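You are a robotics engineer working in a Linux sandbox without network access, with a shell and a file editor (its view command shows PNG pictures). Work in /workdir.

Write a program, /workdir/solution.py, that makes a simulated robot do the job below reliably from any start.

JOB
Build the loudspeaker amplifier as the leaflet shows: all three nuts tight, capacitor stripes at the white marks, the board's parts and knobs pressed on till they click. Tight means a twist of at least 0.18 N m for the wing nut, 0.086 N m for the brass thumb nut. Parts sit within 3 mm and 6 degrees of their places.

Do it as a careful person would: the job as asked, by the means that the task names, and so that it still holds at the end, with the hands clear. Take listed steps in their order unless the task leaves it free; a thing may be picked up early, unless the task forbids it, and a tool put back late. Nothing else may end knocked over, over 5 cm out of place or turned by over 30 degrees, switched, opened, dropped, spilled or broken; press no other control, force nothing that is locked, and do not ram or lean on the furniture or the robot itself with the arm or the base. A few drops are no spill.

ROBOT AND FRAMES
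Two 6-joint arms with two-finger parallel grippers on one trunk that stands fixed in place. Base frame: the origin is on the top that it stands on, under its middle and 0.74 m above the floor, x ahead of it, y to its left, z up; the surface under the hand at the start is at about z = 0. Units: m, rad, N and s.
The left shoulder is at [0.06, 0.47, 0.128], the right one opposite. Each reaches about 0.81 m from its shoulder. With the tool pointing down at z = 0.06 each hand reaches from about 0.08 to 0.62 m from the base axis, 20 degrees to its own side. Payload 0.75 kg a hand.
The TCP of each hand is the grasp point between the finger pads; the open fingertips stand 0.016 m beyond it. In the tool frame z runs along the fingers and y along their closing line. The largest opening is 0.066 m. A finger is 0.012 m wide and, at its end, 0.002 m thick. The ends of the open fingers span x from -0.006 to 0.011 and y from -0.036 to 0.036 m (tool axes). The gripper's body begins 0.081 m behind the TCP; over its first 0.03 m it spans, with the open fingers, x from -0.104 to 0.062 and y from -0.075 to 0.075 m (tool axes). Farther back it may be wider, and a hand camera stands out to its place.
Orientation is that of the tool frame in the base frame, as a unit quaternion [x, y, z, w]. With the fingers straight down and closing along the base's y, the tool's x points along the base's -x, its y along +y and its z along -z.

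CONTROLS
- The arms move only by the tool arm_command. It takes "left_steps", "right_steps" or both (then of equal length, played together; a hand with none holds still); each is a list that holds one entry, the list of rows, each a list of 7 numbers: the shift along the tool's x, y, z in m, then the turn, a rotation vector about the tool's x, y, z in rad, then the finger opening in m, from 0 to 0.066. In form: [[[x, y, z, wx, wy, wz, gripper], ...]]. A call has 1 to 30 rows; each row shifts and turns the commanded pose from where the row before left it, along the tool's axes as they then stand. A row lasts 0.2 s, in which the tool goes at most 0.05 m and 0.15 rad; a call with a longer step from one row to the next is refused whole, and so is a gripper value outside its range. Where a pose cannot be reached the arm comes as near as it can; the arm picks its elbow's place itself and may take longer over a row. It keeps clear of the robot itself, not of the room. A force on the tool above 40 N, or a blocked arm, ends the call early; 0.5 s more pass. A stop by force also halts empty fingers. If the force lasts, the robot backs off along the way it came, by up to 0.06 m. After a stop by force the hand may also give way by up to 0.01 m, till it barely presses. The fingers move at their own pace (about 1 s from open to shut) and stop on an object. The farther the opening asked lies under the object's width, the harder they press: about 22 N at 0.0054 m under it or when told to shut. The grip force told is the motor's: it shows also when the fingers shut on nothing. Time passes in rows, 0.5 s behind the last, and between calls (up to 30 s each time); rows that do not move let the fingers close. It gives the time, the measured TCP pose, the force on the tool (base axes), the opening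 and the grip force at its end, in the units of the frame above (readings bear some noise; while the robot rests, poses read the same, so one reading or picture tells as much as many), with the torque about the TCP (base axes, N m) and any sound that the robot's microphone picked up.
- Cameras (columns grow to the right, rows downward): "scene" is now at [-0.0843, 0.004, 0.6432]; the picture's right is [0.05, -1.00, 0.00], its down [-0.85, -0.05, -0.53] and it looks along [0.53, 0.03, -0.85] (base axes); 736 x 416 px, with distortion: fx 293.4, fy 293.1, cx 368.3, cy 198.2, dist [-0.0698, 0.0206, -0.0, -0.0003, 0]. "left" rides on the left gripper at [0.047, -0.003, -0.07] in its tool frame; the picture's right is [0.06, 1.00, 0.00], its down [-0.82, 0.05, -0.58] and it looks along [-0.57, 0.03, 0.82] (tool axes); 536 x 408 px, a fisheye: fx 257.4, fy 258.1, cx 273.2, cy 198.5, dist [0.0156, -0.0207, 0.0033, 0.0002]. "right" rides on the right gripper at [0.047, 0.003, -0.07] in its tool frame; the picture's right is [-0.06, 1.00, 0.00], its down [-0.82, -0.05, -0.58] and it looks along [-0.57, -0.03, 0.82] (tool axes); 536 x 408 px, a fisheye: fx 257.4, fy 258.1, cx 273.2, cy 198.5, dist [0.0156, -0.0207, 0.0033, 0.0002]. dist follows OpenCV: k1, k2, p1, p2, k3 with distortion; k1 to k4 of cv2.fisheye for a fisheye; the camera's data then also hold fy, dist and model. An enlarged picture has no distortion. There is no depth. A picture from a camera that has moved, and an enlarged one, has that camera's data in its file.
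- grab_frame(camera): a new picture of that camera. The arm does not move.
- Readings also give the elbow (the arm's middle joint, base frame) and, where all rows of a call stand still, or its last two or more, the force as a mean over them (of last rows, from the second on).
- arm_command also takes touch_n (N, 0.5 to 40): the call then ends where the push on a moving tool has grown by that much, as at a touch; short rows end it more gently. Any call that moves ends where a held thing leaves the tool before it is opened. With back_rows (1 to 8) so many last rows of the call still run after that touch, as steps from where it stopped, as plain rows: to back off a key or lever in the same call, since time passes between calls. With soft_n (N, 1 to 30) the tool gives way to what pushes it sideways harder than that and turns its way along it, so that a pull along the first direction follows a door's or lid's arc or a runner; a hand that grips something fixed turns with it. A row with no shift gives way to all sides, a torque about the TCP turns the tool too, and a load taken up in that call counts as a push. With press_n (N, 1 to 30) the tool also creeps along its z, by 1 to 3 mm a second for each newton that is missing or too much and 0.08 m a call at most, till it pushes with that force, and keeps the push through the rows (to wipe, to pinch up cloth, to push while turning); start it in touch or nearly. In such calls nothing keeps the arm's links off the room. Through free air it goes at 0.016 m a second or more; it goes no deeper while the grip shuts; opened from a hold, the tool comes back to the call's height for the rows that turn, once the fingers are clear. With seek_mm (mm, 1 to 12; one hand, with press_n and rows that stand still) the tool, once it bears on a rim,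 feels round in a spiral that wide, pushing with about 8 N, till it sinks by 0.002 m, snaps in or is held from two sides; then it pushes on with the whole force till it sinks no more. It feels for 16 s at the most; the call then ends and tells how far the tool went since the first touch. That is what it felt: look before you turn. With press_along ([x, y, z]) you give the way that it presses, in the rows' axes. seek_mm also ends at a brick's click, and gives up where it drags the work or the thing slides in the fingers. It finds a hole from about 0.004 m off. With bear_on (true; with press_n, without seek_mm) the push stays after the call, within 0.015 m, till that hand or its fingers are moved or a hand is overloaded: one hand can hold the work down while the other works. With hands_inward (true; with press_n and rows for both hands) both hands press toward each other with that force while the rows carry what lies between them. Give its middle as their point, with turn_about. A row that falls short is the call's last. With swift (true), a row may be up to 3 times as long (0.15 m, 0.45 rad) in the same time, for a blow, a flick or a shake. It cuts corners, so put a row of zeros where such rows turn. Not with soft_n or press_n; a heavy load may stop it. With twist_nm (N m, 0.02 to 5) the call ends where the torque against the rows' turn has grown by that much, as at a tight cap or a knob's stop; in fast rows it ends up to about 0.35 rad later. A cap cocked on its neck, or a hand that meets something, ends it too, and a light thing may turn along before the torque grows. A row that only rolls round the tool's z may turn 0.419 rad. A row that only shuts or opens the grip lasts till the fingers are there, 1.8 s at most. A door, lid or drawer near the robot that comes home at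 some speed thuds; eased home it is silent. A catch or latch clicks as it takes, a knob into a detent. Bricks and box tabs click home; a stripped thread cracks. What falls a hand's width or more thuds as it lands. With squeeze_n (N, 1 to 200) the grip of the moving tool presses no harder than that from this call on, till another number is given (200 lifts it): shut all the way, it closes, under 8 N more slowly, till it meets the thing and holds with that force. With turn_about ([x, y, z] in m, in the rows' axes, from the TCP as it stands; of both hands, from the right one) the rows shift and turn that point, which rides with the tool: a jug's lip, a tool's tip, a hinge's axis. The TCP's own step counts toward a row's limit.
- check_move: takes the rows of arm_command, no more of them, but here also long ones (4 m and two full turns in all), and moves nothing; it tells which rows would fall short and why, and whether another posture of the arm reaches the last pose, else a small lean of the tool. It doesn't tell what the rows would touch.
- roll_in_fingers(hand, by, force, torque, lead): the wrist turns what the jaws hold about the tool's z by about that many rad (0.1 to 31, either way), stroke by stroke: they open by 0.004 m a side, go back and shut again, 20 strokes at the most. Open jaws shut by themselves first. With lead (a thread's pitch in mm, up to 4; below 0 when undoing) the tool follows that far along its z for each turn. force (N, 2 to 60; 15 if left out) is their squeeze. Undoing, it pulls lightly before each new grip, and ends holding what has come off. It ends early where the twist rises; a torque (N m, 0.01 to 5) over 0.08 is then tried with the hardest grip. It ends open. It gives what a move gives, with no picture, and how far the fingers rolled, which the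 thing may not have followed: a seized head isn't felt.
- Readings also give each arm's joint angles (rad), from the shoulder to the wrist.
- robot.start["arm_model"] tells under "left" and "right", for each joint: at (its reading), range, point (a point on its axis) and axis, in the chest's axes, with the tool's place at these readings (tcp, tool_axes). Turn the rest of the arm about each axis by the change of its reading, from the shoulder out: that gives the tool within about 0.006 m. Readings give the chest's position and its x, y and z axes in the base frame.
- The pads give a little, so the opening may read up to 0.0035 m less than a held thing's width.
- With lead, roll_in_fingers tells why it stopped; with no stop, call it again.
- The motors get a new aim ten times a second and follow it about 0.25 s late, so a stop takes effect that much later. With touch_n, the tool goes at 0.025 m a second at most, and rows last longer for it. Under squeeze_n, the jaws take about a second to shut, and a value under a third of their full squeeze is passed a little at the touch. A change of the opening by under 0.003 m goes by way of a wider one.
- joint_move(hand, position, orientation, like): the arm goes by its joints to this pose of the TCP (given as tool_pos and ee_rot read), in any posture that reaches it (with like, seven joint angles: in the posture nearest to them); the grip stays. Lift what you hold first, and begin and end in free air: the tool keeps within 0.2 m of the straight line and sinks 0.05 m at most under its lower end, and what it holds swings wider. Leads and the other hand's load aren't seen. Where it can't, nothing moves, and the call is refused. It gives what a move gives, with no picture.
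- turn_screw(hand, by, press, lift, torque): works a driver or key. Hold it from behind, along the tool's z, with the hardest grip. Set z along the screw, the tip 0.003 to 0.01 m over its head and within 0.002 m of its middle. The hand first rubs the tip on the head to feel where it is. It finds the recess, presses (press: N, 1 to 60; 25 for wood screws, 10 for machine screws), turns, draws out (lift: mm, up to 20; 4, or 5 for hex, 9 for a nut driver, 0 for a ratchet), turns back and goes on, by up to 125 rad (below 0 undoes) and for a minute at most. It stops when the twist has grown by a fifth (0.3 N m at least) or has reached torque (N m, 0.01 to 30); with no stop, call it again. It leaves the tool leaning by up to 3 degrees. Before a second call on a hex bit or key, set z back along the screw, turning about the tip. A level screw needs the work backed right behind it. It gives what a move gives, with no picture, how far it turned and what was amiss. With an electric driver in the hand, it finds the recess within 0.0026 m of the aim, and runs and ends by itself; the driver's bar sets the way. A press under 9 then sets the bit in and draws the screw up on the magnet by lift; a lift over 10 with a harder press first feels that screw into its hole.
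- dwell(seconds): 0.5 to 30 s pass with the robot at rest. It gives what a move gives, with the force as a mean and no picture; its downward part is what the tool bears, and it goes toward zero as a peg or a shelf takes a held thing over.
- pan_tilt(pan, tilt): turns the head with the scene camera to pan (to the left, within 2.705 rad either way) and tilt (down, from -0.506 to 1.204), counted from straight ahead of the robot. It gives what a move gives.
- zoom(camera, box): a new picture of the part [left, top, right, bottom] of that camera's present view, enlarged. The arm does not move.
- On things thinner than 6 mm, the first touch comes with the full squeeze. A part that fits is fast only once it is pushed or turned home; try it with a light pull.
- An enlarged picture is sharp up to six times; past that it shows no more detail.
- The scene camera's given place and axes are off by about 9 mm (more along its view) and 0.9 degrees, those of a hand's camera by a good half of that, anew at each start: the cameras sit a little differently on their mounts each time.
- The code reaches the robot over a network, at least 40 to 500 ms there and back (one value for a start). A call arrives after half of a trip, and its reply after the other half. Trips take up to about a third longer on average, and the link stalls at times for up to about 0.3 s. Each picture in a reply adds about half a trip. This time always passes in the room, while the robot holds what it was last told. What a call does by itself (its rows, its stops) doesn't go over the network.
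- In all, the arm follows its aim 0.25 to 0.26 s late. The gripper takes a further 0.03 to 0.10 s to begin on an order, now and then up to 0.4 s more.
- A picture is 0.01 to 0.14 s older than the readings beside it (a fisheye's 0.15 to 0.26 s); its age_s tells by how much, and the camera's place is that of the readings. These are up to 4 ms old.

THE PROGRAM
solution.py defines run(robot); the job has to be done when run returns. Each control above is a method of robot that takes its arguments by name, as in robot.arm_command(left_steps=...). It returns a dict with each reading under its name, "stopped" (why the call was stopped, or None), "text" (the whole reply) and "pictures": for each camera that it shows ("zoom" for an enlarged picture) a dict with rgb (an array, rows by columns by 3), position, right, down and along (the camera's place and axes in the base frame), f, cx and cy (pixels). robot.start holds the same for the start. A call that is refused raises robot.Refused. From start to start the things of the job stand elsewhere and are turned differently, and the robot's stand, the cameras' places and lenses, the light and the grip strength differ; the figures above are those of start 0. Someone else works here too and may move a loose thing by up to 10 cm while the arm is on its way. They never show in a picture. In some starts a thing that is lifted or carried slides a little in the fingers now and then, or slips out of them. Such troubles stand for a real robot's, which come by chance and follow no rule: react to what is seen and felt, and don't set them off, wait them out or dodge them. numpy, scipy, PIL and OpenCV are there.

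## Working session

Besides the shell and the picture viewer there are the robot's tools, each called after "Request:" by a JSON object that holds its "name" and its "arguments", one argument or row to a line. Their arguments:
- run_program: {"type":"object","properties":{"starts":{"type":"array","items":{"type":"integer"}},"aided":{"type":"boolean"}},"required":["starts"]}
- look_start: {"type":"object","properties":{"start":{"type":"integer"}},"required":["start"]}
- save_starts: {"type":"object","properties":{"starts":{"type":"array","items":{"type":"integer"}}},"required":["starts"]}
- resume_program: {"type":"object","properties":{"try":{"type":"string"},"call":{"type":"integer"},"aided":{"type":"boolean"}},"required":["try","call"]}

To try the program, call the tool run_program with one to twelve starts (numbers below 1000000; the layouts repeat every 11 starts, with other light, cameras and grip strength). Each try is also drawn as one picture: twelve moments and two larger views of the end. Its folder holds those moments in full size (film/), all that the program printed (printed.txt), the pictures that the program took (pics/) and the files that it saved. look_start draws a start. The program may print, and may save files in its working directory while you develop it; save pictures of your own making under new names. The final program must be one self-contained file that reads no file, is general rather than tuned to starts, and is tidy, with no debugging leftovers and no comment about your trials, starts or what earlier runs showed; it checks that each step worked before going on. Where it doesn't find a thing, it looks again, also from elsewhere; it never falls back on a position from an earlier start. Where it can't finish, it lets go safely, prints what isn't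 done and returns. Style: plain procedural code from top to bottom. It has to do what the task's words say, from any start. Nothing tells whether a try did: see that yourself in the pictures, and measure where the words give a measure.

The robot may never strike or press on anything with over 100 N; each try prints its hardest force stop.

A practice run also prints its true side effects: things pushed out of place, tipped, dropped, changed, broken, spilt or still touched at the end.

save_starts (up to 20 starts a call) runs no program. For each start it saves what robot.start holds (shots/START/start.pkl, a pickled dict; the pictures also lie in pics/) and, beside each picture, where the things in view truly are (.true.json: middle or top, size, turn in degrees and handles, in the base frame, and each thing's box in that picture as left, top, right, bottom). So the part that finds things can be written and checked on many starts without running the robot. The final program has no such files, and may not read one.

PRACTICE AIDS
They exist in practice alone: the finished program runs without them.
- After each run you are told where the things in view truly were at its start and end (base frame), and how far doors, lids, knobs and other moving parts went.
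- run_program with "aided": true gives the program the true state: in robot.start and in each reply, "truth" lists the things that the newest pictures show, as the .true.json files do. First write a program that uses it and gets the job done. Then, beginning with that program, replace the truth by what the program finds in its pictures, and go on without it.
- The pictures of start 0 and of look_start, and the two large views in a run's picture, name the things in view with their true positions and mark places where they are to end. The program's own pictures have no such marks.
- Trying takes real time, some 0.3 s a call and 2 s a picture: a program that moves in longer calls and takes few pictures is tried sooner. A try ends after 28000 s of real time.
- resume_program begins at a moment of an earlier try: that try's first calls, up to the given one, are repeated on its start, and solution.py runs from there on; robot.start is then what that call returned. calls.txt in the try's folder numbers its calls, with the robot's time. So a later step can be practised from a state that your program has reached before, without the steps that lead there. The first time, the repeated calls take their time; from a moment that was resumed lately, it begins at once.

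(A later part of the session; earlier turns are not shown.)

```bash
cd /workdir; d=$(ls -d runs/* | tail -1); cut -c1-600 $d/printed.txt; ls $d/pics | wc -l
```

```text
zero t=0.9 real 0.67 pos [ 0.3459 -0.2344  0.2501] err mm [ 0.2 -0.2  0. ] rot [-0.11 -0.    0.  ] F [1.9, 2.1, 2.2] [-0.04, 0.14, 0.03] [] None
time: 0.9
left_tool_pos: [0.3457, 0.0637, 0.2103]
left_ee_rot: [0.004, 1.0, 0.009, -0.006]
left_ft_force: [-6.9, 10.5, -5.7]
left_mean force: [-7.25, 10.15, -6.09]
left_wrist_torque: [-0.16, -0.2, 0.05]
left_width: 0.0664
left_gripper_force: 0.0
left_joint angles: [0.958, 0.545, 0.0, 0.838, 0.0, 1.78, 0.951]
left_elbow: [0.1798, 0.3016, 0.356]
right_tool_pos: [0.3459, -0.2344, 0.2501]
right_ee_rot: [-0.001, 1.0, -0.005, -0.004]
right_ft_force: [1.9, 2.1, 2.2]
right_mean force: [1.89, 1.51, 1.5]
right_wrist_torque: [-0.04, 0.14, 0.03]
right_width: 0.0659
right_gripper_force: 0.0
right_joint angles: [0.691, 0.047, 0.0, 1.44, -0.002, 1.667, 0.689]
right_elbow: [0.1164, -0.4246, 0.4256]
right joints allow a turn about the tool's z of: [2.269, -3.665]
chest position: [-0.0001, -0.0002, 0.128]
chest axes: [[1.0, 0.0, 0.0], [0.0, 1.0, 0.0], [0.0, 0.0, 1.0]]
head pan, tilt: [0.054, 1.011]
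dict_keys(['stopped', 'text', 'time', 'left_tool_pos', 'left_ee_rot', 'left_ft_force', 'left_mean force', 'left_wrist_torque', 'left_width', 'left_gripper_force', 'left_joint angles', 'left_elbow', 'right_tool_pos', 'right_ee_rot', 'right_ft_force', 'right_mean force', 'right_wrist_torque', 'right_width', 'right_gripper_force', 'right_joint angles', 'right_elbow', "right joints allow a turn about the tool's z of", 'chest position', 'chest axes', 'head pan, tilt', 'pictures'])
zero5 t=2.6 real 1.15 pos [ 0.3458 -0.2344  0.2501] err mm [ 0.1 -0.2  0. ] rot [-0.11 -0.    0.  ] F [2.7, 1.5, 0.7] [-0.02, 0.16, 0.01] [] None
move t=4.5 real 1.44 pos [ 0.3413 -0.1173  0.13  ] err mm [-3.1972 -2.135   0.8513] rot [-0.57 -0.    0.12] F [-6.7, -9.0, -0.6] [-0.15, 0.22, 0.0] [] None
zero5 t=6.3 real 1.05 pos [ 0.3417 -0.1168  0.13  ] err mm [-2.7972 -1.635   0.8513] rot [-0.46 -0.    0.12] F [-5.9, -8.3, -0.8] [-0.2, 0.28, 0.01] [] None
zero5 t=8.0 real 2.05 pos [ 0.3419 -0.1167  0.13  ] err mm [-2.5972 -1.535   0.8513] rot [-0.46 -0.11  0.12] F [-5.4, -6.4, -0.4] [-0.17, 0.22, -0.01] [] None
ax0 +1 t=9.1 real 1.32 pos [ 0.3422 -0.1164  0.1301] err mm [-1.2972 -1.233   0.9433] rot [-0.34 -0.11  0.12] F [-2.9, -4.6, 1.1] [-0.25, 0.25, 0.01] [] None
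ax0 +1 t=10.2 real 1.26 pos [ 0.3424 -0.1159  0.1299] err mm [-0.0972 -0.7311  0.7353] rot [-0.23 -0.23  0.  ] F [1.6, 1.4, 2.8] [-0.21, 0.3, 0.05] [] None
ax0 +1 t=11.3 real 1.10 pos [ 0.3421 -0.1155  0.1297] err mm [ 0.6027 -0.3291  0.5273] rot [-0.23 -0.23  0.  ] F [2.9, 4.2, 4.1] [-0.23, 0.28, 0.01] [] None
ax0 +1 t=12.4 real 1.12 pos [ 0.3409 -0.116   0.128 ] err mm [ 0.4027 -0.8271 -1.1807] rot [-0.46 -0.12  0.  ] F [2.8, 2.1, 1.0] [-0.04, 0.11, 0.0] [] None
ax0 +1 t=13.5 real 1.82 pos [ 0.3396 -0.1156  0.1274] err mm [ 0.1027 -0.4252 -1.7887] rot [-0.46 -0.    0.  ] F [5.7, 6.6, 2.5] [-0.19, 0.24, -0.03] [] None
ax0 +1 t=14.7 real 1.18 pos [ 0.3396 -0.1157  0.1273] err mm [ 1.1026 -0.5232 -1.8967] rot [-0.46 -0.    0.  ] F [5.9, 6.1, 2.3] [-0.19, 0.26, 0.0] [] None
ax0 +1 t=15.8 real 1.23 pos [ 0.3376 -0.1156  0.1261] err mm [ 0.1026 -0.4212 -3.1047] rot [-0.69 -0.    0.  ] F [6.5, 8.1, 1.5] [-0.19, 0.24, 0.01] [] None
ax0 -1 t=16.9 real 0.79 pos [ 0.3375 -0.1156  0.1261] err mm [-0.9974 -0.4232 -3.0967] rot [-0.69 -0.    0.  ] F [0.5, 0.3, -1.0] [-0.01, 0.08, 0.0] [] None
ax0 -1 t=18.0 real 0.96 pos [ 0.3376 -0.1156  0.1262] err mm [-1.8973 -0.4252 -2.9887] rot [-0.69 -0.    0.  ] F [-3.0, -2.8, -2.3] [0.07, 0.02, -0.02] [] None
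ax0 -1 t=19.1 real 1.79 pos [ 0.3385 -0.1158  0.1264] err mm [-1.9973 -0.6271 -2.7807] rot [-0.69 -0.   -0.11] F [-2.9, -3.7, -2.4] [0.09, -0.01, -0.02] [] None
ax0 -1 t=20.2 real 0.83 pos [ 0.3393 -0.116   0.127 ] err mm [-2.1973 -0.8291 -2.1727] rot [-0.57 -0.12 -0.11] F [-2.4, -3.2, -1.6] [0.05, 0.03, -0.01] [] None
ax0 -1 t=21.3 real 0.90 pos [ 0.3408 -0.1155  0.1286] err mm [-1.6972 -0.3311 -0.5647] rot [-0.34 -0.23 -0.11] F [-6.7, -8.9, -3.0] [0.24, -0.13, -0.01] [] None
ax0 -1 t=22.5 real 0.93 pos [ 0.3413 -0.1157  0.1289] err mm [-2.1972 -0.533  -0.2567] rot [-0.34 -0.23 -0.11] F [-5.7, -6.7, -2.1] [0.17, -0.06, -0.01] [] None
ax0 -1 t=23.6 real 0.98 pos [ 0.3433 -0.1161  0.1298] err mm [-1.1972 -0.935   0.6513] rot [-0.23 -0.34 -0.11] F [-7.3, -9.5, -3.8] [0.27, -0.14, -0.03] [] None
ax1 +1 t=24.7 real 1.95 pos [ 0.3437 -0.1151  0.1302] err mm [-0.7951 -0.935   1.0593] rot [-0.11 -0.34 -0.11] F [-8.3, -9.8, -3.3] [0.29, -0.18, -0.03] [] None
ax1 +1 t=25.8 real 0.87 pos [ 0.3438 -0.115   0.1298] err mm [-0.6931 -1.8349  0.6673] rot [-0.23 -0.34 -0.11] F [-6.9, -9.2, -2.6] [0.19, -0.12, 0.0] [] None
ax1 +1 t=26.9 real 0.79 pos [ 0.3445 -0.1145  0.1299] err mm [ 0.0089 -2.3349  0.7753] rot [-0.23 -0.34 -0.11] F [-7.8, -9.9, -3.0] [0.26, -0.16, 0.01] [] None
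ax1 +1 t=28.0 real 0.72 pos [ 0.3451 -0.1134  0.1302] err mm [ 0.611  -2.2349  1.0833] rot [-0.23 -0.34 -0.11] F [-7.0, -9.7, -2.2] [0.3, -0.15, 0.02] [] None
ax1 +1 t=29.1 real 0.83 pos [ 0.3443 -0.1129  0.1293] err mm [-0.187  -2.7348  0.1913] rot [-0.23 -0.23  0.  ] F [-6.8, -10.4, -2.4] [0.14, -0.06, 0.0] [] None
ax1 +1 t=30.2 real 1.59 pos [ 0.3439 -0.1108  0.1298] err mm [-0.585  -1.6348  0.6993] rot [-0.23 -0.34  0.  ] F [-8.3, -10.2, -3.0] [0.27, -0.15, 0.03] [] None
ax1 +1 t=31.4 real 1.01 pos [ 0.3435 -0.1096  0.1298] err mm [-0.9829 -1.4348  0.7073] rot [-0.23 -0.34  0.  ] F [-7.9, -9.6, -3.3] [0.32, -0.14, 0.01] [] None
ax1 -1 t=32.5 real 1.01 pos [ 0.3435 -0.1095  0.1299] err mm [-0.985  -0.3348  0.7993] rot [-0.23 -0.23  0.  ] F [-6.5, -9.0, -3.2] [0.26, -0.17, 0.01] [] None
ax1 -1 t=33.6 real 1.19 pos [ 0.3436 -0.1095  0.13  ] err mm [-0.887   0.6652  0.8913] rot [-0.23 -0.23  0.  ] F [-4.3, -5.5, -1.5] [0.08, -0.04, 0.0] [] None
ax1 -1 t=34.7 real 1.01 pos [ 0.3442 -0.1099  0.1299] err mm [-0.289   1.2651  0.7833] rot [-0.23 -0.34 -0.11] F [1.3, 1.7, 1.5] [-0.09, 0.11, -0.02] [] None
ax1 -1 t=35.8 real 1.68 pos [ 0.3447 -0.1106  0.1292] err mm [0.2089 1.5651 0.0753] rot [-0.34 -0.23 -0.11] F [3.4, 6.2, 3.0] [-0.19, 0.22, 0.0] [] None
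ax1 -1 t=36.9 real 1.13 pos [ 0.3454 -0.112   0.1281] err mm [ 0.9069  1.1651 -1.0327] rot [-0.46 -0.12 -0.11] F [2.7, 5.1, 1.6] [-0.17, 0.16, -0.03] [] None
ax1 -1 t=38.0 real 1.00 pos [ 0.3454 -0.1133  0.1264] err mm [ 0.9049  0.865  -2.7407] rot [-0.57 -0.12  0.  ] F [6.3, 6.8, 1.6] [-0.22, 0.21, -0.05] [] None
ax1 -1 t=39.1 real 1.08 pos [ 0.3446 -0.1146  0.124 ] err mm [ 0.1028  0.565  -5.1487] rot [-0.69 -0.    0.  ] F [6.1, 7.7, 0.4] [-0.17, 0.19, -0.06] [] None
ax2 +1 t=40.2 real 1.02 pos [ 0.3446 -0.1147  0.124 ] err mm [ 0.1108  0.473  -4.1487] rot [-0.69 -0.    0.  ] F [3.7, 5.5, 1.1] [-0.21, 0.16, -0.03] [] None
ax2 +1 t=41.4 real 1.71 pos [ 0.3446 -0.1146  0.1231] err mm [ 0.1188  0.581  -4.0488] rot [-0.69 -0.    0.  ] F [6.6, 8.7, 1.6] [-0.24, 0.24, -0.02] [] None
ax2 +1 t=42.5 real 1.04 pos [ 0.3445 -0.1146  0.1226] err mm [ 0.0268  0.589  -3.5489] rot [-0.69 -0.    0.  ] F [7.1, 9.2, 2.5] [-0.26, 0.27, 0.01] [] None
ax2 +1 t=43.6 real 1.03 pos [ 0.3444 -0.1147  0.1226] err mm [-0.0652  0.497  -2.5489] rot [-0.69 -0.    0.  ] F [5.7, 8.1, 2.2] [-0.24, 0.23, -0.04] [] None
ax2 +1 t=44.7 real 1.08 pos [ 0.3447 -0.1146  0.1223] err mm [ 0.2428  0.605  -1.849 ] rot [-0.69 -0.    0.  ] F [4.5, 6.3, 3.0] [-0.26, 0.22, -0.03] [] None
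ax2 +1 t=45.8 real 1.23 pos [ 0.345  -0.1142  0.1222] err mm [ 0.5508  1.0131 -0.9491] rot [-0.46 -0.12  0.  ] F [3.7, 5.2, 2.6] [-0.27, 0.21, -0.02] [] None
ax2 +1 t=47.0 real 1.74 pos [ 0.345  -0.1143  0.1221] err mm [ 0.5588  0.9211 -0.0491] rot [-0.46 -0.12  0.  ] F [3.7, 5.1, 2.7] [-0.21, 0.23, 0.01] [] None
ax2 -1 t=48.1 real 1.24 pos [ 0.3449 -0.1144  0.122 ] err mm [ 0.4508  0.8131 -1.1491] rot [-0.57 -0.12  0.  ] F [3.4, 5.2, 2.1] [-0.09, 0.11, 0.02] [] None
ax2 -1 t=49.2 real 1.12 pos [ 0.3449 -0.1145  0.1219] err mm [ 0.4428  0.705  -2.249 ] rot [-0.57 -0.12  0.  ] F [3.3, 5.3, 0.7] [-0.08, 0.1, -0.05] [] None
ax2 -1 t=50.3 real 1.11 pos [ 0.3448 -0.1145  0.1219] err mm [ 0.3348  0.697  -3.2489] rot [-0.57 -0.12  0.  ] F [2.2, 2.8, -0.2] [0.1, -0.02, 0.02] [] None
ax2 -1 t=51.4 real 1.19 pos [ 0.3448 -0.1146  0.122 ] err mm [ 0.3268  0.589  -4.1489] rot [-0.57 -0.12  0.  ] F [1.9, 2.0, -0.8] [0.29, -0.19, 0.0] [] None
ax2 -1 t=52.5 real 1.86 pos [ 0.3443 -0.1152  0.1221] err mm [-0.1812 -0.019  -5.0488] rot [-0.8 -0.   0. ] F [-0.6, -0.1, -2.9] [0.24, -0.19, -0.06] [] None
ax2 -1 t=53.7 real 0.90 pos [ 0.3441 -0.1155  0.1223] err mm [-0.3892 -0.327  -5.8487] rot [-0.8 -0.   0. ] F [-0.1, -0.7, -3.4] [0.26, -0.18, -0.03] [] None
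ax2 -1 t=54.8 real 0.87 pos [ 0.3437 -0.1158  0.1227] err mm [-0.7972 -0.635  -6.4487] rot [-0.92  0.11 -0.11] F [-3.2, -3.3, -5.5] [0.27, -0.21, -0.01] [] None
1.5173976421356201 taken
1.499453067779541 3.64 times; it has an f, cx and cy of its own {'position': array([ 0.2979, -0.1113,  0.1924]), 'right': array([ 0.0588,  0.998 , -0.0247]), 'down': array([ 0.8228, -0.0345,  0.5673]), 'along': array([ 0.5653, -0.0537, -0.8232]), 'f': 937.8, 'cx': 280.6, 'cy': 261.9, 'age_s': 0.198, 'rgb': (536, 536, 3)}
1.4295332431793213 0.49 times; it has an f, cx and cy of its own {'position': array([ 0.2979, -0.1113,  0.1924]), 'right': array([ 0.0588,  0.998 , -0.0246]), 'down': array([ 0.8228, -0.0346,  0.5674]), 'along': array([ 0.5654, -0.0536, -0.8231]), 'f': 125.0, 'cx': 267.8, 'cy': 267.8, 'age_s': 0.186, 'rgb': (536, 536, 3)}
1.3830606937408447 1.98 times; it has an f, cx and cy of its own {'position': array([ 0.2979, -0.1113,  0.1925]), 'right': array([ 0.0588,  0.998 , -0.0244]), 'down': array([ 0.8227, -0.0347,  0.5675]), 'along': array([ 0.5655, -0.0535, -0.8231]), 'f': 510.2, 'cx': 814.8, 'cy': 704.1, 'age_s': 0.197, 'rgb': (536, 536, 3)}
0.512089729309082 {'stopped': None, 'text': 'right hand would fall short: row 1 (row 1: the arm would meet the other arm; short by 0.44 m and 0.0 rad; no clear posture reaches the last pose from here)', 'right hand would fall short': 'row 1 (row 1: the arm would meet the other arm; short by 0.44 m and 0.0 rad; no clear posture reaches the last pose from here)', 'pictures': {}}
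shut t=57.9 real 1.54 pos [ 0.3437 -0.1154  0.1236] err mm [-0.7972 -0.235  -5.5487] rot [-0.57  0.34 -0.11] F [-1.9, -2.4, -4.3] [0.08, -0.19, 0.01] [] None
time: 59.9
left_tool_pos: [0.3461, 0.063, 0.2109]
left_ee_rot: [0.004, 1.0, 0.008, -0.006]
left_ft_force: [-0.6, 0.6, 0.9]
left_mean force: [-0.35, 0.6, -0.1]
left_wrist_torque: [0.0, -0.01, 0.03]
left_width: 0.0664
left_gripper_force: 0.0
left_joint angles: [0.958, 0.548, 0.0, 0.831, 0.002, 1.784, 0.951]
left_elbow: [0.1766, 0.3019, 0.3531]
right_tool_pos: [0.3438, -0.1152, 0.124]
right_ee_rot: [0.0, 1.0, -0.009, -0.007]
right_ft_force: [-1.2, -0.9, -2.9]
right_mean force: [-1.74, -1.7, -3.7]
right_wrist_torque: [0.07, -0.17, 0.06]
right_width: 0.0003
right_gripper_force: 16.9
right_joint angles: [0.897, 0.375, 0.0, 1.403, 0.0, 1.388, 0.895]
right_elbow: [0.1626, -0.3406, 0.3856]
chest position: [-0.0001, -0.0002, 0.128]
chest axes: [[1.0, 0.0, 0.0], [0.0, 1.0, 0.0], [0.0, 0.0, 1.0]]
head pan, tilt: [0.054, 1.011]
16
```

```bash
cd /workdir; mkdir -p dev
cat > dev/base.py <<'E'
import numpy as np, cv2, time, pickle
from scipy.spatial.transform import Rotation as Ro
np.set_printoptions(precision=4,suppress=True,linewidth=170)
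SH={'left':np.array([0.06,0.47,0.128]),'right':np.array([0.06,-0.47,0.128])}
L1=np.hypot(0.0595,0.3);A1=np.arctan2(0.0595,0.3)
def Rz(a): c,s=np.cos(a),np.sin(a);return np.array([[c,-s,0],[s,c,0],[0,0,1.]])
def Ry(a): c,s=np.cos(a),np.sin(a);return np.array([[c,0,s],[0,1.,0],[-s,0,c]])
def Rx(a): c,s=np.cos(a),np.sin(a);return np.array([[1.,0,0],[0,c,-s],[0,s,c]])
def TT(R=None,p=(0,0,0)):
    T=np.eye(4)
    if R is not None: T[:3,:3]=R
    T[:3,3]=p;return T
inv=np.linalg.inv
def rv(R): return Ro.from_matrix(R[:3,:3]).as_rotvec()
def rm(v): return Ro.from_rotvec(v).as_matrix()
def chain(h,q):
    R1=Rz(q[0]);R2=R1@Ry(q[1]);R3=R2@Ry(q[2]);R4=R3@Rz(q[3]);R5=R4@Ry(q[4]);R6=R5@Rz(q[5])
    e=SH[h]+R2@[0.0595,0,0.3];w=e+0.3*R3[:,2];p=w+0.2*R6[:,2]
    return TT(R6,p),[SH[h],SH[h],e,w,w,w],[R1[:,2],R2[:,1],R3[:,1],R4[:,2],R5[:,1],R6[:,2]]
def fk(h,q): return chain(h,q)[0]
def jac(h,q):
    T,P,A=chain(h,q)
    return np.array([np.r_[np.cross(a,T[:3,3]-p),a] for p,a in zip(P,A)]).T
def ik(h,T):
    w=T[:3,3]-0.2*T[:3,2]-SH[h];q1=np.arctan2(w[1],w[0]);r=np.hypot(w[0],w[1]);d=np.hypot(r,w[2])
    c=(d*d-L1*L1-0.09)/(2*L1*0.3)
    if abs(c)>1: return None
    g=np.arccos(c);q2=np.arctan2(r,w[2])-np.arctan2(0.3*np.sin(g),L1+0.3*np.cos(g))-A1;q3=g+A1
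    M=(Rz(q1)@Ry(q2+q3)).T@T[:3,:3]
    return np.array([q1,q2,q3,np.arctan2(M[1,2],M[0,2]),np.arccos(np.clip(M[2,2],-1,1)),np.arctan2(M[2,1],-M[2,0])])
def pose(r,h): return TT(Ro.from_quat(r[h+'_ee_rot']).as_matrix(),r[h+'_tool_pos'])
def down(p,yaw=0,tilt=0,roll=0): return TT(Rz(yaw)@Ry(np.pi)@Ry(tilt)@Rx(roll),p)
def camT(pic): return TT(np.array([pic['right'],pic['down'],pic['along']]).T,pic['position'])
S={}
def init(robot):
    S.update(robot=robot,r=robot.start,log=[],npic=0)
    for h in SH: S[h]=dict(C=pose(robot.start,h),w=0.066)
def rec(kind,r,**k):
    e={a:b for a,b in r.items() if a not in('pictures',)};e.update(kind=kind,C={h:S[h]['C'].copy() for h in SH},**k)
    e['pics']=r.get('pictures')
    S['log'].append(e)
def save(): pickle.dump(S['log'],open('log.pkl','wb'))
def send(h,Ts,hold=1,**k):
    C=S[h]['C'];rows=[]
    for T in Ts:
        D=inv(C)@T;rows.append([*map(float,D[:3,3]),*map(float,rv(D)),S[h]['w']]);C=T
    rows+=[[0,0,0,0,0,0,S[h]['w']]]*hold
    for i in range(0,len(rows),30):
        r=S['robot'].arm_command(**{h+'_steps':[rows[i:i+30]]},**k)
    S[h]['C']=C;S['r']=r;rec('move',r,hand=h,Ts=Ts,hold=hold);return r
def line(h,T,step=0.04,rstep=0.14,hold=1,**k):
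    C=S[h]['C'];v=rv(C[:3,:3].T@T[:3,:3]);d=T[:3,3]-C[:3,3]
    n=max(1,int(np.ceil(max(np.linalg.norm(d)/step,np.linalg.norm(v)/rstep))))
    return send(h,[TT(C[:3,:3]@rm(v*i/n),C[:3,3]+d*i/n) for i in range(1,n+1)],hold,**k)
def jmove(h,T,hold=1):
    a=ik(h,S[h]['C']);b=ik(h,T);n=1
    while True:
        Ts=[fk(h,a+(b-a)*i/n) for i in range(n+1)]
        if all(np.linalg.norm(x[:3,3]-y[:3,3])<0.045 and np.linalg.norm(rv(inv(x)@y))<0.145 for x,y in zip(Ts,Ts[1:])): break
        n+=1
    return send(h,Ts[1:],hold)
def grab(c,tag=''):
    r=S['robot'].grab_frame(camera=c);rec('pic',r,cam=c,tag=tag,read=S['r']);return r['pictures'][c]
def zoom(c,box,tag=''):
    r=S['robot'].zoom(camera=c,box=[float(b) for b in box]);rec('pic',r,cam=c,tag=tag,read=S['r']);return r['pictures']['zoom']
def project(pic,P,T=None):
    T=camT(pic) if T is None else T
    X=(np.atleast_2d(P)-T[:3,3])@T[:3,:3];x=X[:,:2]/X[:,2:]
    m=pic.get('model');k=pic.get('dist')
    if m=='fisheye':
        r=np.hypot(X[:,0],X[:,1])+1e-12;t=np.arctan2(r,X[:,2]);x=X[:,:2]*(t*(1+k[0]*t**2+k[1]*t**4+k[2]*t**6+k[3]*t**8)/r)[:,None]
    elif m=='radial':
        r2=(x**2).sum(1)[:,None];x=x*(1+k[0]*r2+k[1]*r2**2+k[4]*r2**3)
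    return x*[pic['f'],pic.get('fy',pic['f'])]+[pic['cx'],pic['cy']]
def truth(name,r=None):
    return [t for t in (r or S['robot'].start)['truth'] if name in t['name']]
E
cat > dev/e2.py <<'E'
def run(robot):
    init(robot)
    sc=robot.start['pictures']['scene']
    def sz(p,tag,w=62):
        u,v=project(sc,p)[0];zoom('scene',[u-w,v-w*416/736,u+w,v+w*416/736],tag)
    line('left',down([0.40,0.55,0.25]));line('right',down([0.35,-0.5,0.25]))
    b=np.array(truth('board')[0]['centre']);c=np.array(truth('chassis')[0]['centre'])
    sz(b,'board');sz(c,'chassis',80)
    rng=np.random.default_rng(0)
    for i in range(40):
        while True:
            yaw=rng.uniform(-3.1,3.1);tilt=rng.uniform(-0.6,0.7) if i>9 else 0;roll=rng.uniform(-0.4,0.4) if i>9 else 0
            R=down([0,0,0],yaw,tilt,roll)[:3,:3]
            d=rng.uniform(0.17,0.26)
            cam=b+np.r_[rng.uniform(-.02,.02,2),0]-R@np.array([-0.57,0,0.82])*d
            if i==0: R=down([0,0,0],np.radians(13+90),0.61)[:3,:3];cam=b+[0,0,0.2]
            T=TT(R,cam-R@[0.047,0,-0.07]);q=ik('left',T)
            low=min((T@[x,y,z,1])[2] for x in(-0.104,0.062) for y in(-.075,.075) for z in(-0.081,-0.13))
            if q is not None and abs(q[5])<2.7 and abs(q[3])<1.2 and 0.4<q[4]<2.0 and q[2]<2.9 and T[2,3]>0.10 and low>0.10 and T[0,3]<0.45: break
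        C=S['left']['C'].copy();C[2,3]=max(C[2,3],0.17);line('left',C,hold=0)
        U=T.copy();U[2,3]=max(U[2,3],0.17);jmove('left',U,hold=0);line('left',T,hold=3)
        zoom('left',[273-130,198-130,273+130,198+130],'b%d'%i)
        if i==0: zoom('left',[273-60,198-60,273+60,198+60],'bz')
    save()
E
cat > mk.sh <<'E'
#!/bin/sh
cd /workdir; cat "$@" > solution.py; python3 -m py_compile solution.py
E
chmod +x mk.sh; ./mk.sh dev/base.py dev/e2.py
python3 - <<'E'
exec(open('/workdir/dev/base.py').read())
for t in (0.61,-0.61): print(down([0,0,0],0,t)[:3,:3]@[-0.57,0,0.82])
d=pickle.load(open('/workdir/shots/0/start.pkl','rb'))
for h in SH: print(ik(h,pose(d,h)),d[h+'_joint angles'])
E
```

```text
[-0.0026  0.     -0.9986]
[ 0.937   0.     -0.3456]
[-0.9581  0.5447  0.8358 -0.0001  1.7782 -0.9501] [0.958, 0.545, 0.0, 0.838, 0.0, 1.777, 0.951]
[ 0.6906  0.0478  1.4387 -0.0011  1.6664  0.6885] [0.691, 0.047, 0.0, 1.44, -0.002, 1.667, 0.689]
```

Request:
{"name": "run_program", "arguments": {
  "starts": [10],
  "aided": true
}}

```text
start 10: the program ran to its end; ended at 229 s after 166 calls; force stops 2, the hardest at 69 N; side effects: none; picture: runs/004_start10/film.png
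truly, at the start (base frame, m): amplifier chassis middle [0.298, 0.057, 0.028], turned -74.0 degrees; rubber pad middle [0.429, 0.387, 0.022], turned -88.0 degrees; ring transformer middle [0.561, 0.357, 0.015], turned 85.0 degrees; clamp disc middle [0.432, 0.291, 0.022], turned -88.0 degrees; green amplifier board middle [0.234, 0.313, 0.029], turned 13.0 degrees; white spacer middle [0.469, 0.066, 0.006], turned 12.0 degrees; white spacer middle [0.3, -0.31, 0.006], turned 63.0 degrees; white spacer middle [0.478, -0.087, 0.006], turned -156.0 degrees; white spacer middle [0.5, -0.27, 0.006], turned 140.0 degrees; wing nut middle [0.19, -0.297, 0.009], turned 127.0 degrees; brass thumb nut middle [0.08, -0.01, 0.007], turned -119.0 degrees; blue filter capacitor middle [0.41, -0.143, 0.026], turned -90.0 degrees; brass thumb nut middle [0.212, -0.164, 0.021], turned -61.0 degrees; blue filter capacitor middle [0.41, -0.195, 0.026], turned -90.0 degrees; black heat sink middle [0.144, -0.063, 0.007], turned -6.0 degrees; red tone card middle [0.365, -0.156, 0.025], turned -90.0 degrees
truly, at the end (base frame, m): amplifier chassis middle [0.298, 0.057, 0.028], turned -74.0 degrees; rubber pad middle [0.429, 0.387, 0.022], turned -88.0 degrees; ring transformer middle [0.561, 0.357, 0.015], turned 85.0 degrees; clamp disc middle [0.432, 0.291, 0.022], turned -88.0 degrees; green amplifier board middle [0.234, 0.313, 0.029], turned 13.0 degrees; white spacer middle [0.469, 0.066, 0.006], turned 12.0 degrees; white spacer middle [0.3, -0.31, 0.006], turned 63.0 degrees; white spacer middle [0.478, -0.087, 0.006], turned -156.0 degrees; white spacer middle [0.5, -0.27, 0.006], turned 140.0 degrees; wing nut middle [0.19, -0.297, 0.009], turned 127.0 degrees; brass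 thumb nut middle [0.08, -0.01, 0.007], turned -119.0 degrees; blue filter capacitor middle [0.41, -0.143, 0.026], turned -90.0 degrees; brass thumb nut middle [0.212, -0.164, 0.021], turned -61.0 degrees; blue filter capacitor middle [0.41, -0.195, 0.026], turned -90.0 degrees; black heat sink middle [0.144, -0.063, 0.007], turned -6.0 degrees; red tone card middle [0.365, -0.156, 0.025], turned -90.0 degrees
```

```bash
cd /workdir; cat > dev/mont.py <<'E'
import sys,cv2,numpy as np
def mont(ims,out,cols=3,w=None):
    H=max(i.shape[0] for i in ims);W=max(i.shape[1] for i in ims)
    ims=[cv2.copyMakeBorder(i,0,H-i.shape[0],0,W-i.shape[1],0) for i in ims]
    while len(ims)%cols: ims.append(ims[0]*0)
    M=np.vstack([np.hstack(ims[i:i+cols]) for i in range(0,len(ims),cols)])
    if w and M.shape[1]>w: M=cv2.resize(M,None,fx=w/M.shape[1],fy=w/M.shape[1],interpolation=cv2.INTER_AREA)
    cv2.imwrite(out,M)
if __name__=='__main__':
    mont([cv2.imread(f) for f in sys.argv[3:]],'/workdir/pics/a.png',int(sys.argv[1]),int(sys.argv[2]))
E
d=$(ls -d runs/* | tail -1); echo $d; python3 dev/mont.py 3 1600 $(ls $d/pics/*zoom.png | sed -n '1,5p;20p')
```

```text
runs/004_start10
```

View /workdir/pics/a.png

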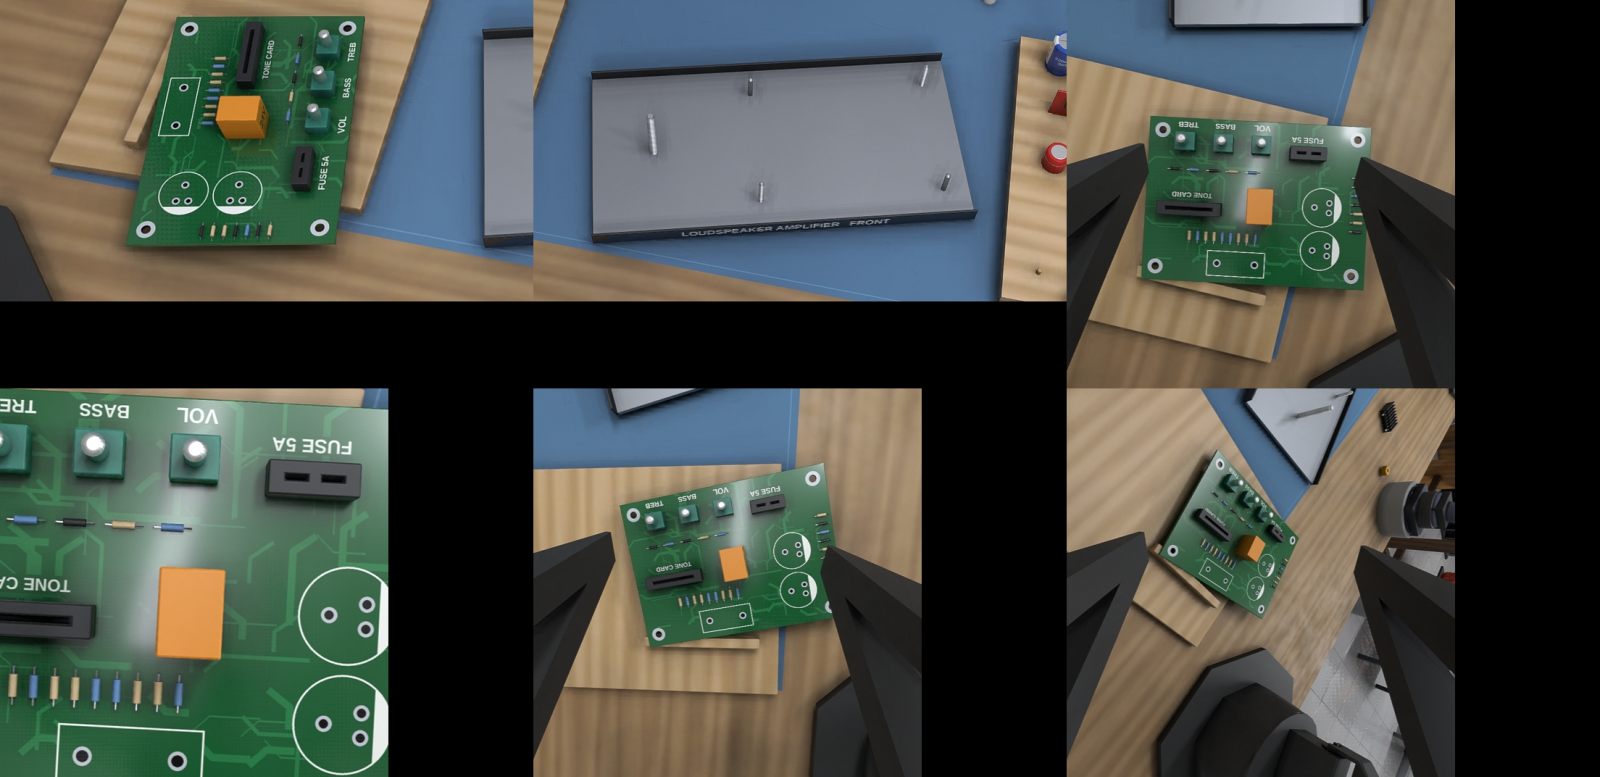

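```bash
cd /workdir; cat > dev/a2.py <<'E'
exec(open('/workdir/dev/base.py').read())
L=pickle.load(open('/workdir/runs/004_start10/log.pkl','rb'))
last=None
for i,e in enumerate(L):
    if e['kind']=='move' and e['stopped']: print(i,e['stopped'],e['left_tool_pos'],e['left_ft_force'],e['left_joint angles'],len(e['Ts']),last)
    if e['kind']=='pic': last=e['tag']
P={e['tag']:e for e in L if e['kind']=='pic'}
pic=P['b0']['pics']['zoom']
cv2.imwrite('/workdir/pics/a.png',cv2.resize(pic['rgb'][140:420,80:440,::-1],None,fx=4,fy=4,interpolation=cv2.INTER_CUBIC))
print({k:v for k,v in pic.items() if k!='rgb'})
print(P['b0'].keys())
E
python3 dev/a2.py
```

```text
10 stopped in row 5 (left hand): the arm was blocked (upper arm on something outside); the commanded pose is now the measured one [0.2257, 0.3168, 0.1667] [1.1, 4.9, 1.4] [0.38, -0.632, 0.0, 2.41, 0.459, 1.148, 1.765] 12 bz
27 stopped in row 2 (left hand): the arm was blocked; the commanded pose is now the measured one [0.1686, 0.4765, 0.1299] [-0.9, -1.0, -5.0] [-0.799, -0.689, 0.0, 2.571, 0.375, 1.59, -1.901] 1 b4
29 stopped in row 1 (left hand): the arm was blocked (forearm on something outside); the commanded pose is now the measured one [0.164, 0.4718, 0.1351] [-0.1, 1.6, 0.5] [-0.796, -0.693, 0.0, 2.562, 0.375, 1.635, -1.909] 1 b5
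38 stopped in row 8 (left hand): the arm was blocked (upper arm on something outside); the commanded pose is now the measured one [0.1178, 0.3613, 0.1996] [1.3, -1.1, -2.5] [0.208, -1.11, 0.0, 2.485, 0.494, 1.606, 0.906] 8 b7
42 stopped in row 14 (left hand): the arm was blocked (forearm on something outside); the commanded pose is now the measured one [0.1839, 0.4723, 0.1497] [-0.2, 0.7, 0.1] [-0.716, -0.66, 0.0, 2.492, 0.408, 1.625, -1.684] 14 b8
58 stopped in row 7 (left hand): the arm was blocked; the commanded pose is now the measured one [0.2295, 0.3996, 0.2332] [5.8, 3.9, 2.3] [-0.564, -0.52, 0.0, 2.374, 0.895, 1.841, 1.253] 7 b12
62 stopped in row 10 (left hand): the arm was blocked; the commanded pose is now the measured one [0.2121, 0.4162, 0.2142] [5.4, 2.1, 0.2] [-0.473, -0.414, 0.0, 2.299, 0.672, 1.908, 0.117] 18 b13
70 stopped in row 9 (left hand): the arm was blocked; the commanded pose is now the measured one [0.3513, 0.4227, 0.2042] [-7.6, -2.7, -3.1] [-0.297, -0.007, 0.0, 1.897, 0.724, 1.735, 2.169] 10 b15
82 stopped in row 4 (left hand): the arm was blocked; the commanded pose is now the measured one [0.3431, 0.4065, 0.203] [-9.8, -1.7, -1.4] [-0.264, 0.216, 0.0, 1.836, 0.845, 2.016, 1.435] 7 b18
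90 stopped in row 7 (left hand): the arm was blocked (forearm on something outside); the commanded pose is now the measured one [0.3487, 0.3933, 0.1996] [-9.3, -4.0, -0.2] [-0.272, 0.316, 0.0, 1.913, 1.044, 2.07, 1.337] 7 b20
110 stopped in row 5 (left hand): the arm was blocked; the commanded pose is now the measured one [0.1649, 0.4167, 0.2535] [1.4, 0.4, -2.2] [-0.494, -0.466, 0.0, 2.269, 0.637, 2.192, -0.052] 9 b25
114 stopped in row 9 (left hand): the arm was blocked (forearm on something outside); the commanded pose is now the measured one [0.1688, 0.4235, 0.2443] [1.1, 0.2, -1.0] [-0.482, -0.452, 0.0, 2.258, 0.583, 2.155, 0.873] 28 b26
118 stopped in row 6 (left hand): the arm was blocked; the commanded pose is now the measured one [0.1533, 0.4366, 0.2121] [0.5, 1.1, -4.2] [-0.447, -0.335, 0.0, 2.332, 0.431, 2.14, 0.316] 10 b27
122 stopped in row 5 (left hand): the arm was blocked (forearm on something outside); the commanded pose is now the measured one [0.1593, 0.4416, 0.1993] [3.2, 0.1, -2.6] [-0.436, -0.309, 0.0, 2.33, 0.4, 2.082, -0.14] 18 b28
125 stopped in row 2 (left hand): the arm was blocked (forearm on something outside); the commanded pose is now the measured one [0.1653, 0.4438, 0.2091] [3.3, 1.4, 1.2] [-0.421, -0.293, 0.0, 2.285, 0.403, 2.117, -0.129] 2 b29
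158 stopped in row 6 (left hand): the force on the tool passed its limit at 52 N (the readings are from after the stop); the commanded pose is now the measured one [0.2499, 0.446, 0.1047] [3.1, 1.0, 3.4] [-0.229, 0.489, 0.0, 2.037, 0.391, 2.072, -0.021] 25 b37
162 stopped in row 13 (left hand): the force on the tool passed its limit at 69 N (the readings are from after the stop); the commanded pose is now the measured one [0.2409, 0.4409, 0.0605] [-6.6, -2.1, 1.1] [-0.29, 0.499, 0.0, 2.128, 0.424, 1.834, -1.421] 24 b38
{'position': array([0.2357, 0.3138, 0.2315]), 'right': array([-0.9616, -0.2728,  0.0297]), 'down': array([-0.2733,  0.9619, -0.0103]), 'along': array([-0.0258, -0.0181, -0.9995]), 'f': 439.0, 'cx': 268.3, 'cy': 269.1, 'age_s': 0.221}
dict_keys(['stopped', 'text', '1.71 times; it has an f, cx and cy of its own', 'truth', 'kind', 'C', 'cam', 'tag', 'read', 'pics'])
```

View /workdir/pics/a.png

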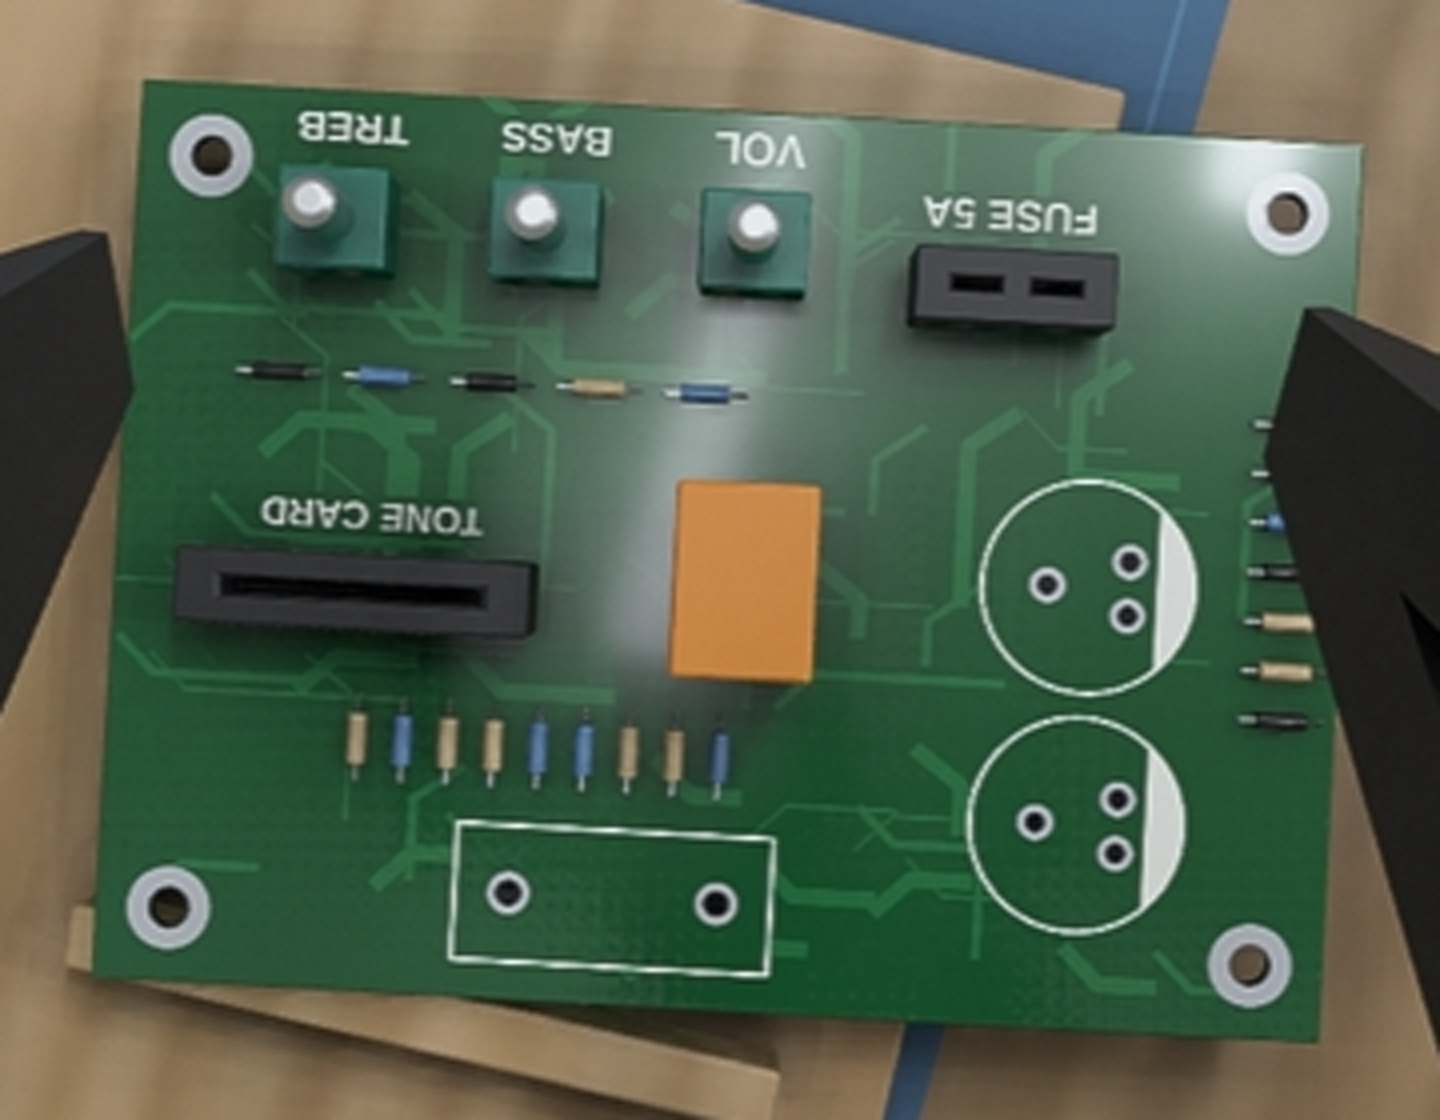

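```bash
cd /workdir; cat > dev/a2.py <<'E'
exec(open('/workdir/dev/base.py').read())
L=pickle.load(open('/workdir/runs/004_start10/log.pkl','rb'))
for i in (8,9,10):
    e=L[i]
    if e['kind']=='move':
        print(i,e['time'],'now',ik('left',pose(e,'left')))
        for T in e['Ts'][:7]: print('   ',ik('left',T),T[:3,3])
E
python3 dev/a2.py; sed -n 8,13p runs/004_start10/calls.txt;  python3 dev/mont.py 3 1500 $(ls runs/004_start10/film/* | sed -n '2,7p')
```

```text
9 14.0 now [-0.2952 -0.6598  2.4754 -0.6111  1.0798 -1.8705]
    [-0.3058 -0.6582  2.4569 -0.5927  1.0831 -1.8885] [0.2344 0.3115 0.17  ]
10 15.6 now [-0.3821 -0.6333  2.4098 -0.4562  1.1486 -1.7667]
    [-0.3756 -0.6394  2.4346 -0.5434  1.1083 -1.849 ] [0.2252 0.3054 0.1683]
    [-0.4455 -0.6206  2.4123 -0.494   1.1335 -1.8095] [0.2164 0.3001 0.1667]
    [-0.5153 -0.6018  2.3899 -0.4446  1.1587 -1.77  ] [0.208  0.2956 0.1655]
    [-0.5852 -0.5831  2.3676 -0.3952  1.1839 -1.7305] [0.2    0.2917 0.1645]
    [-0.655  -0.5643  2.3453 -0.3458  1.2091 -1.691 ] [0.1925 0.2883 0.1638]
    [-0.7249 -0.5455  2.323  -0.2964  1.2342 -1.6515] [0.1854 0.2852 0.1635]
    [-0.7948 -0.5267  2.3006 -0.247   1.2594 -1.612 ] [0.1789 0.2824 0.1636]
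8 12.8 s zoom
9 13.1 s zoom
10 14.0 s arm_command
11 15.6 s arm_command
12 17.1 s arm_command
13 17.2 s zoom
```

View /workdir/pics/a.png

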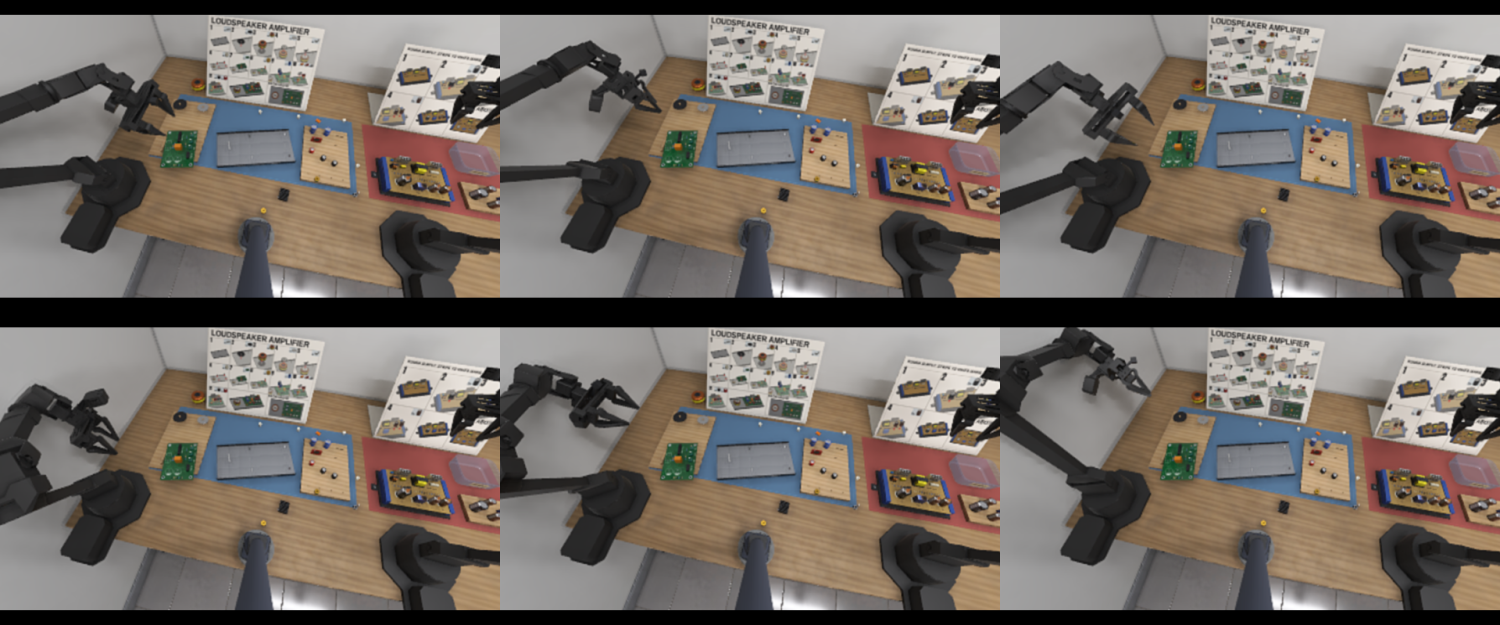

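```bash
cd /workdir; cat > dev/a3.py <<'E'
exec(open('/workdir/dev/base.py').read())
import sys;sys.path.insert(0,'/workdir/dev');from mont import mont
ims=[]
for s in range(11):
    d=pickle.load(open(f'/workdir/shots/{s}/start.pkl','rb'));pic=d['pictures']['scene']
    res=0.003;xs=np.arange(0.85,-0.1,-res);ys=np.arange(0.85,-0.6,-res)
    X,Y=np.meshgrid(xs,ys,indexing='ij');uv=project(pic,np.c_[X.ravel(),Y.ravel(),0*X.ravel()]).reshape(*X.shape,2).astype(np.float32)
    im=cv2.remap(pic['rgb'][:,:,::-1].copy(),uv[...,0],uv[...,1],cv2.INTER_LINEAR)
    for x in (0.5,0.6,0.7): im[int((0.85-x)/res),::4]=(0,255,255)
    for y in (0.5,0.6,0.7,0): im[::4,int((0.85-y)/res)]=(0,255,255)
    for sg in (1,-1): cv2.circle(im,(int((0.85-sg*0.47)/res),int((0.85-0.06)/res)),int(0.588/res),(0,0,255),1)
    cv2.putText(im,str(s),(5,20),0,0.7,(255,0,0),2)
    ims.append(im)
mont(ims,'/workdir/pics/a.png',3)
E
python3 dev/a3.py
```

```text
(no output)
```

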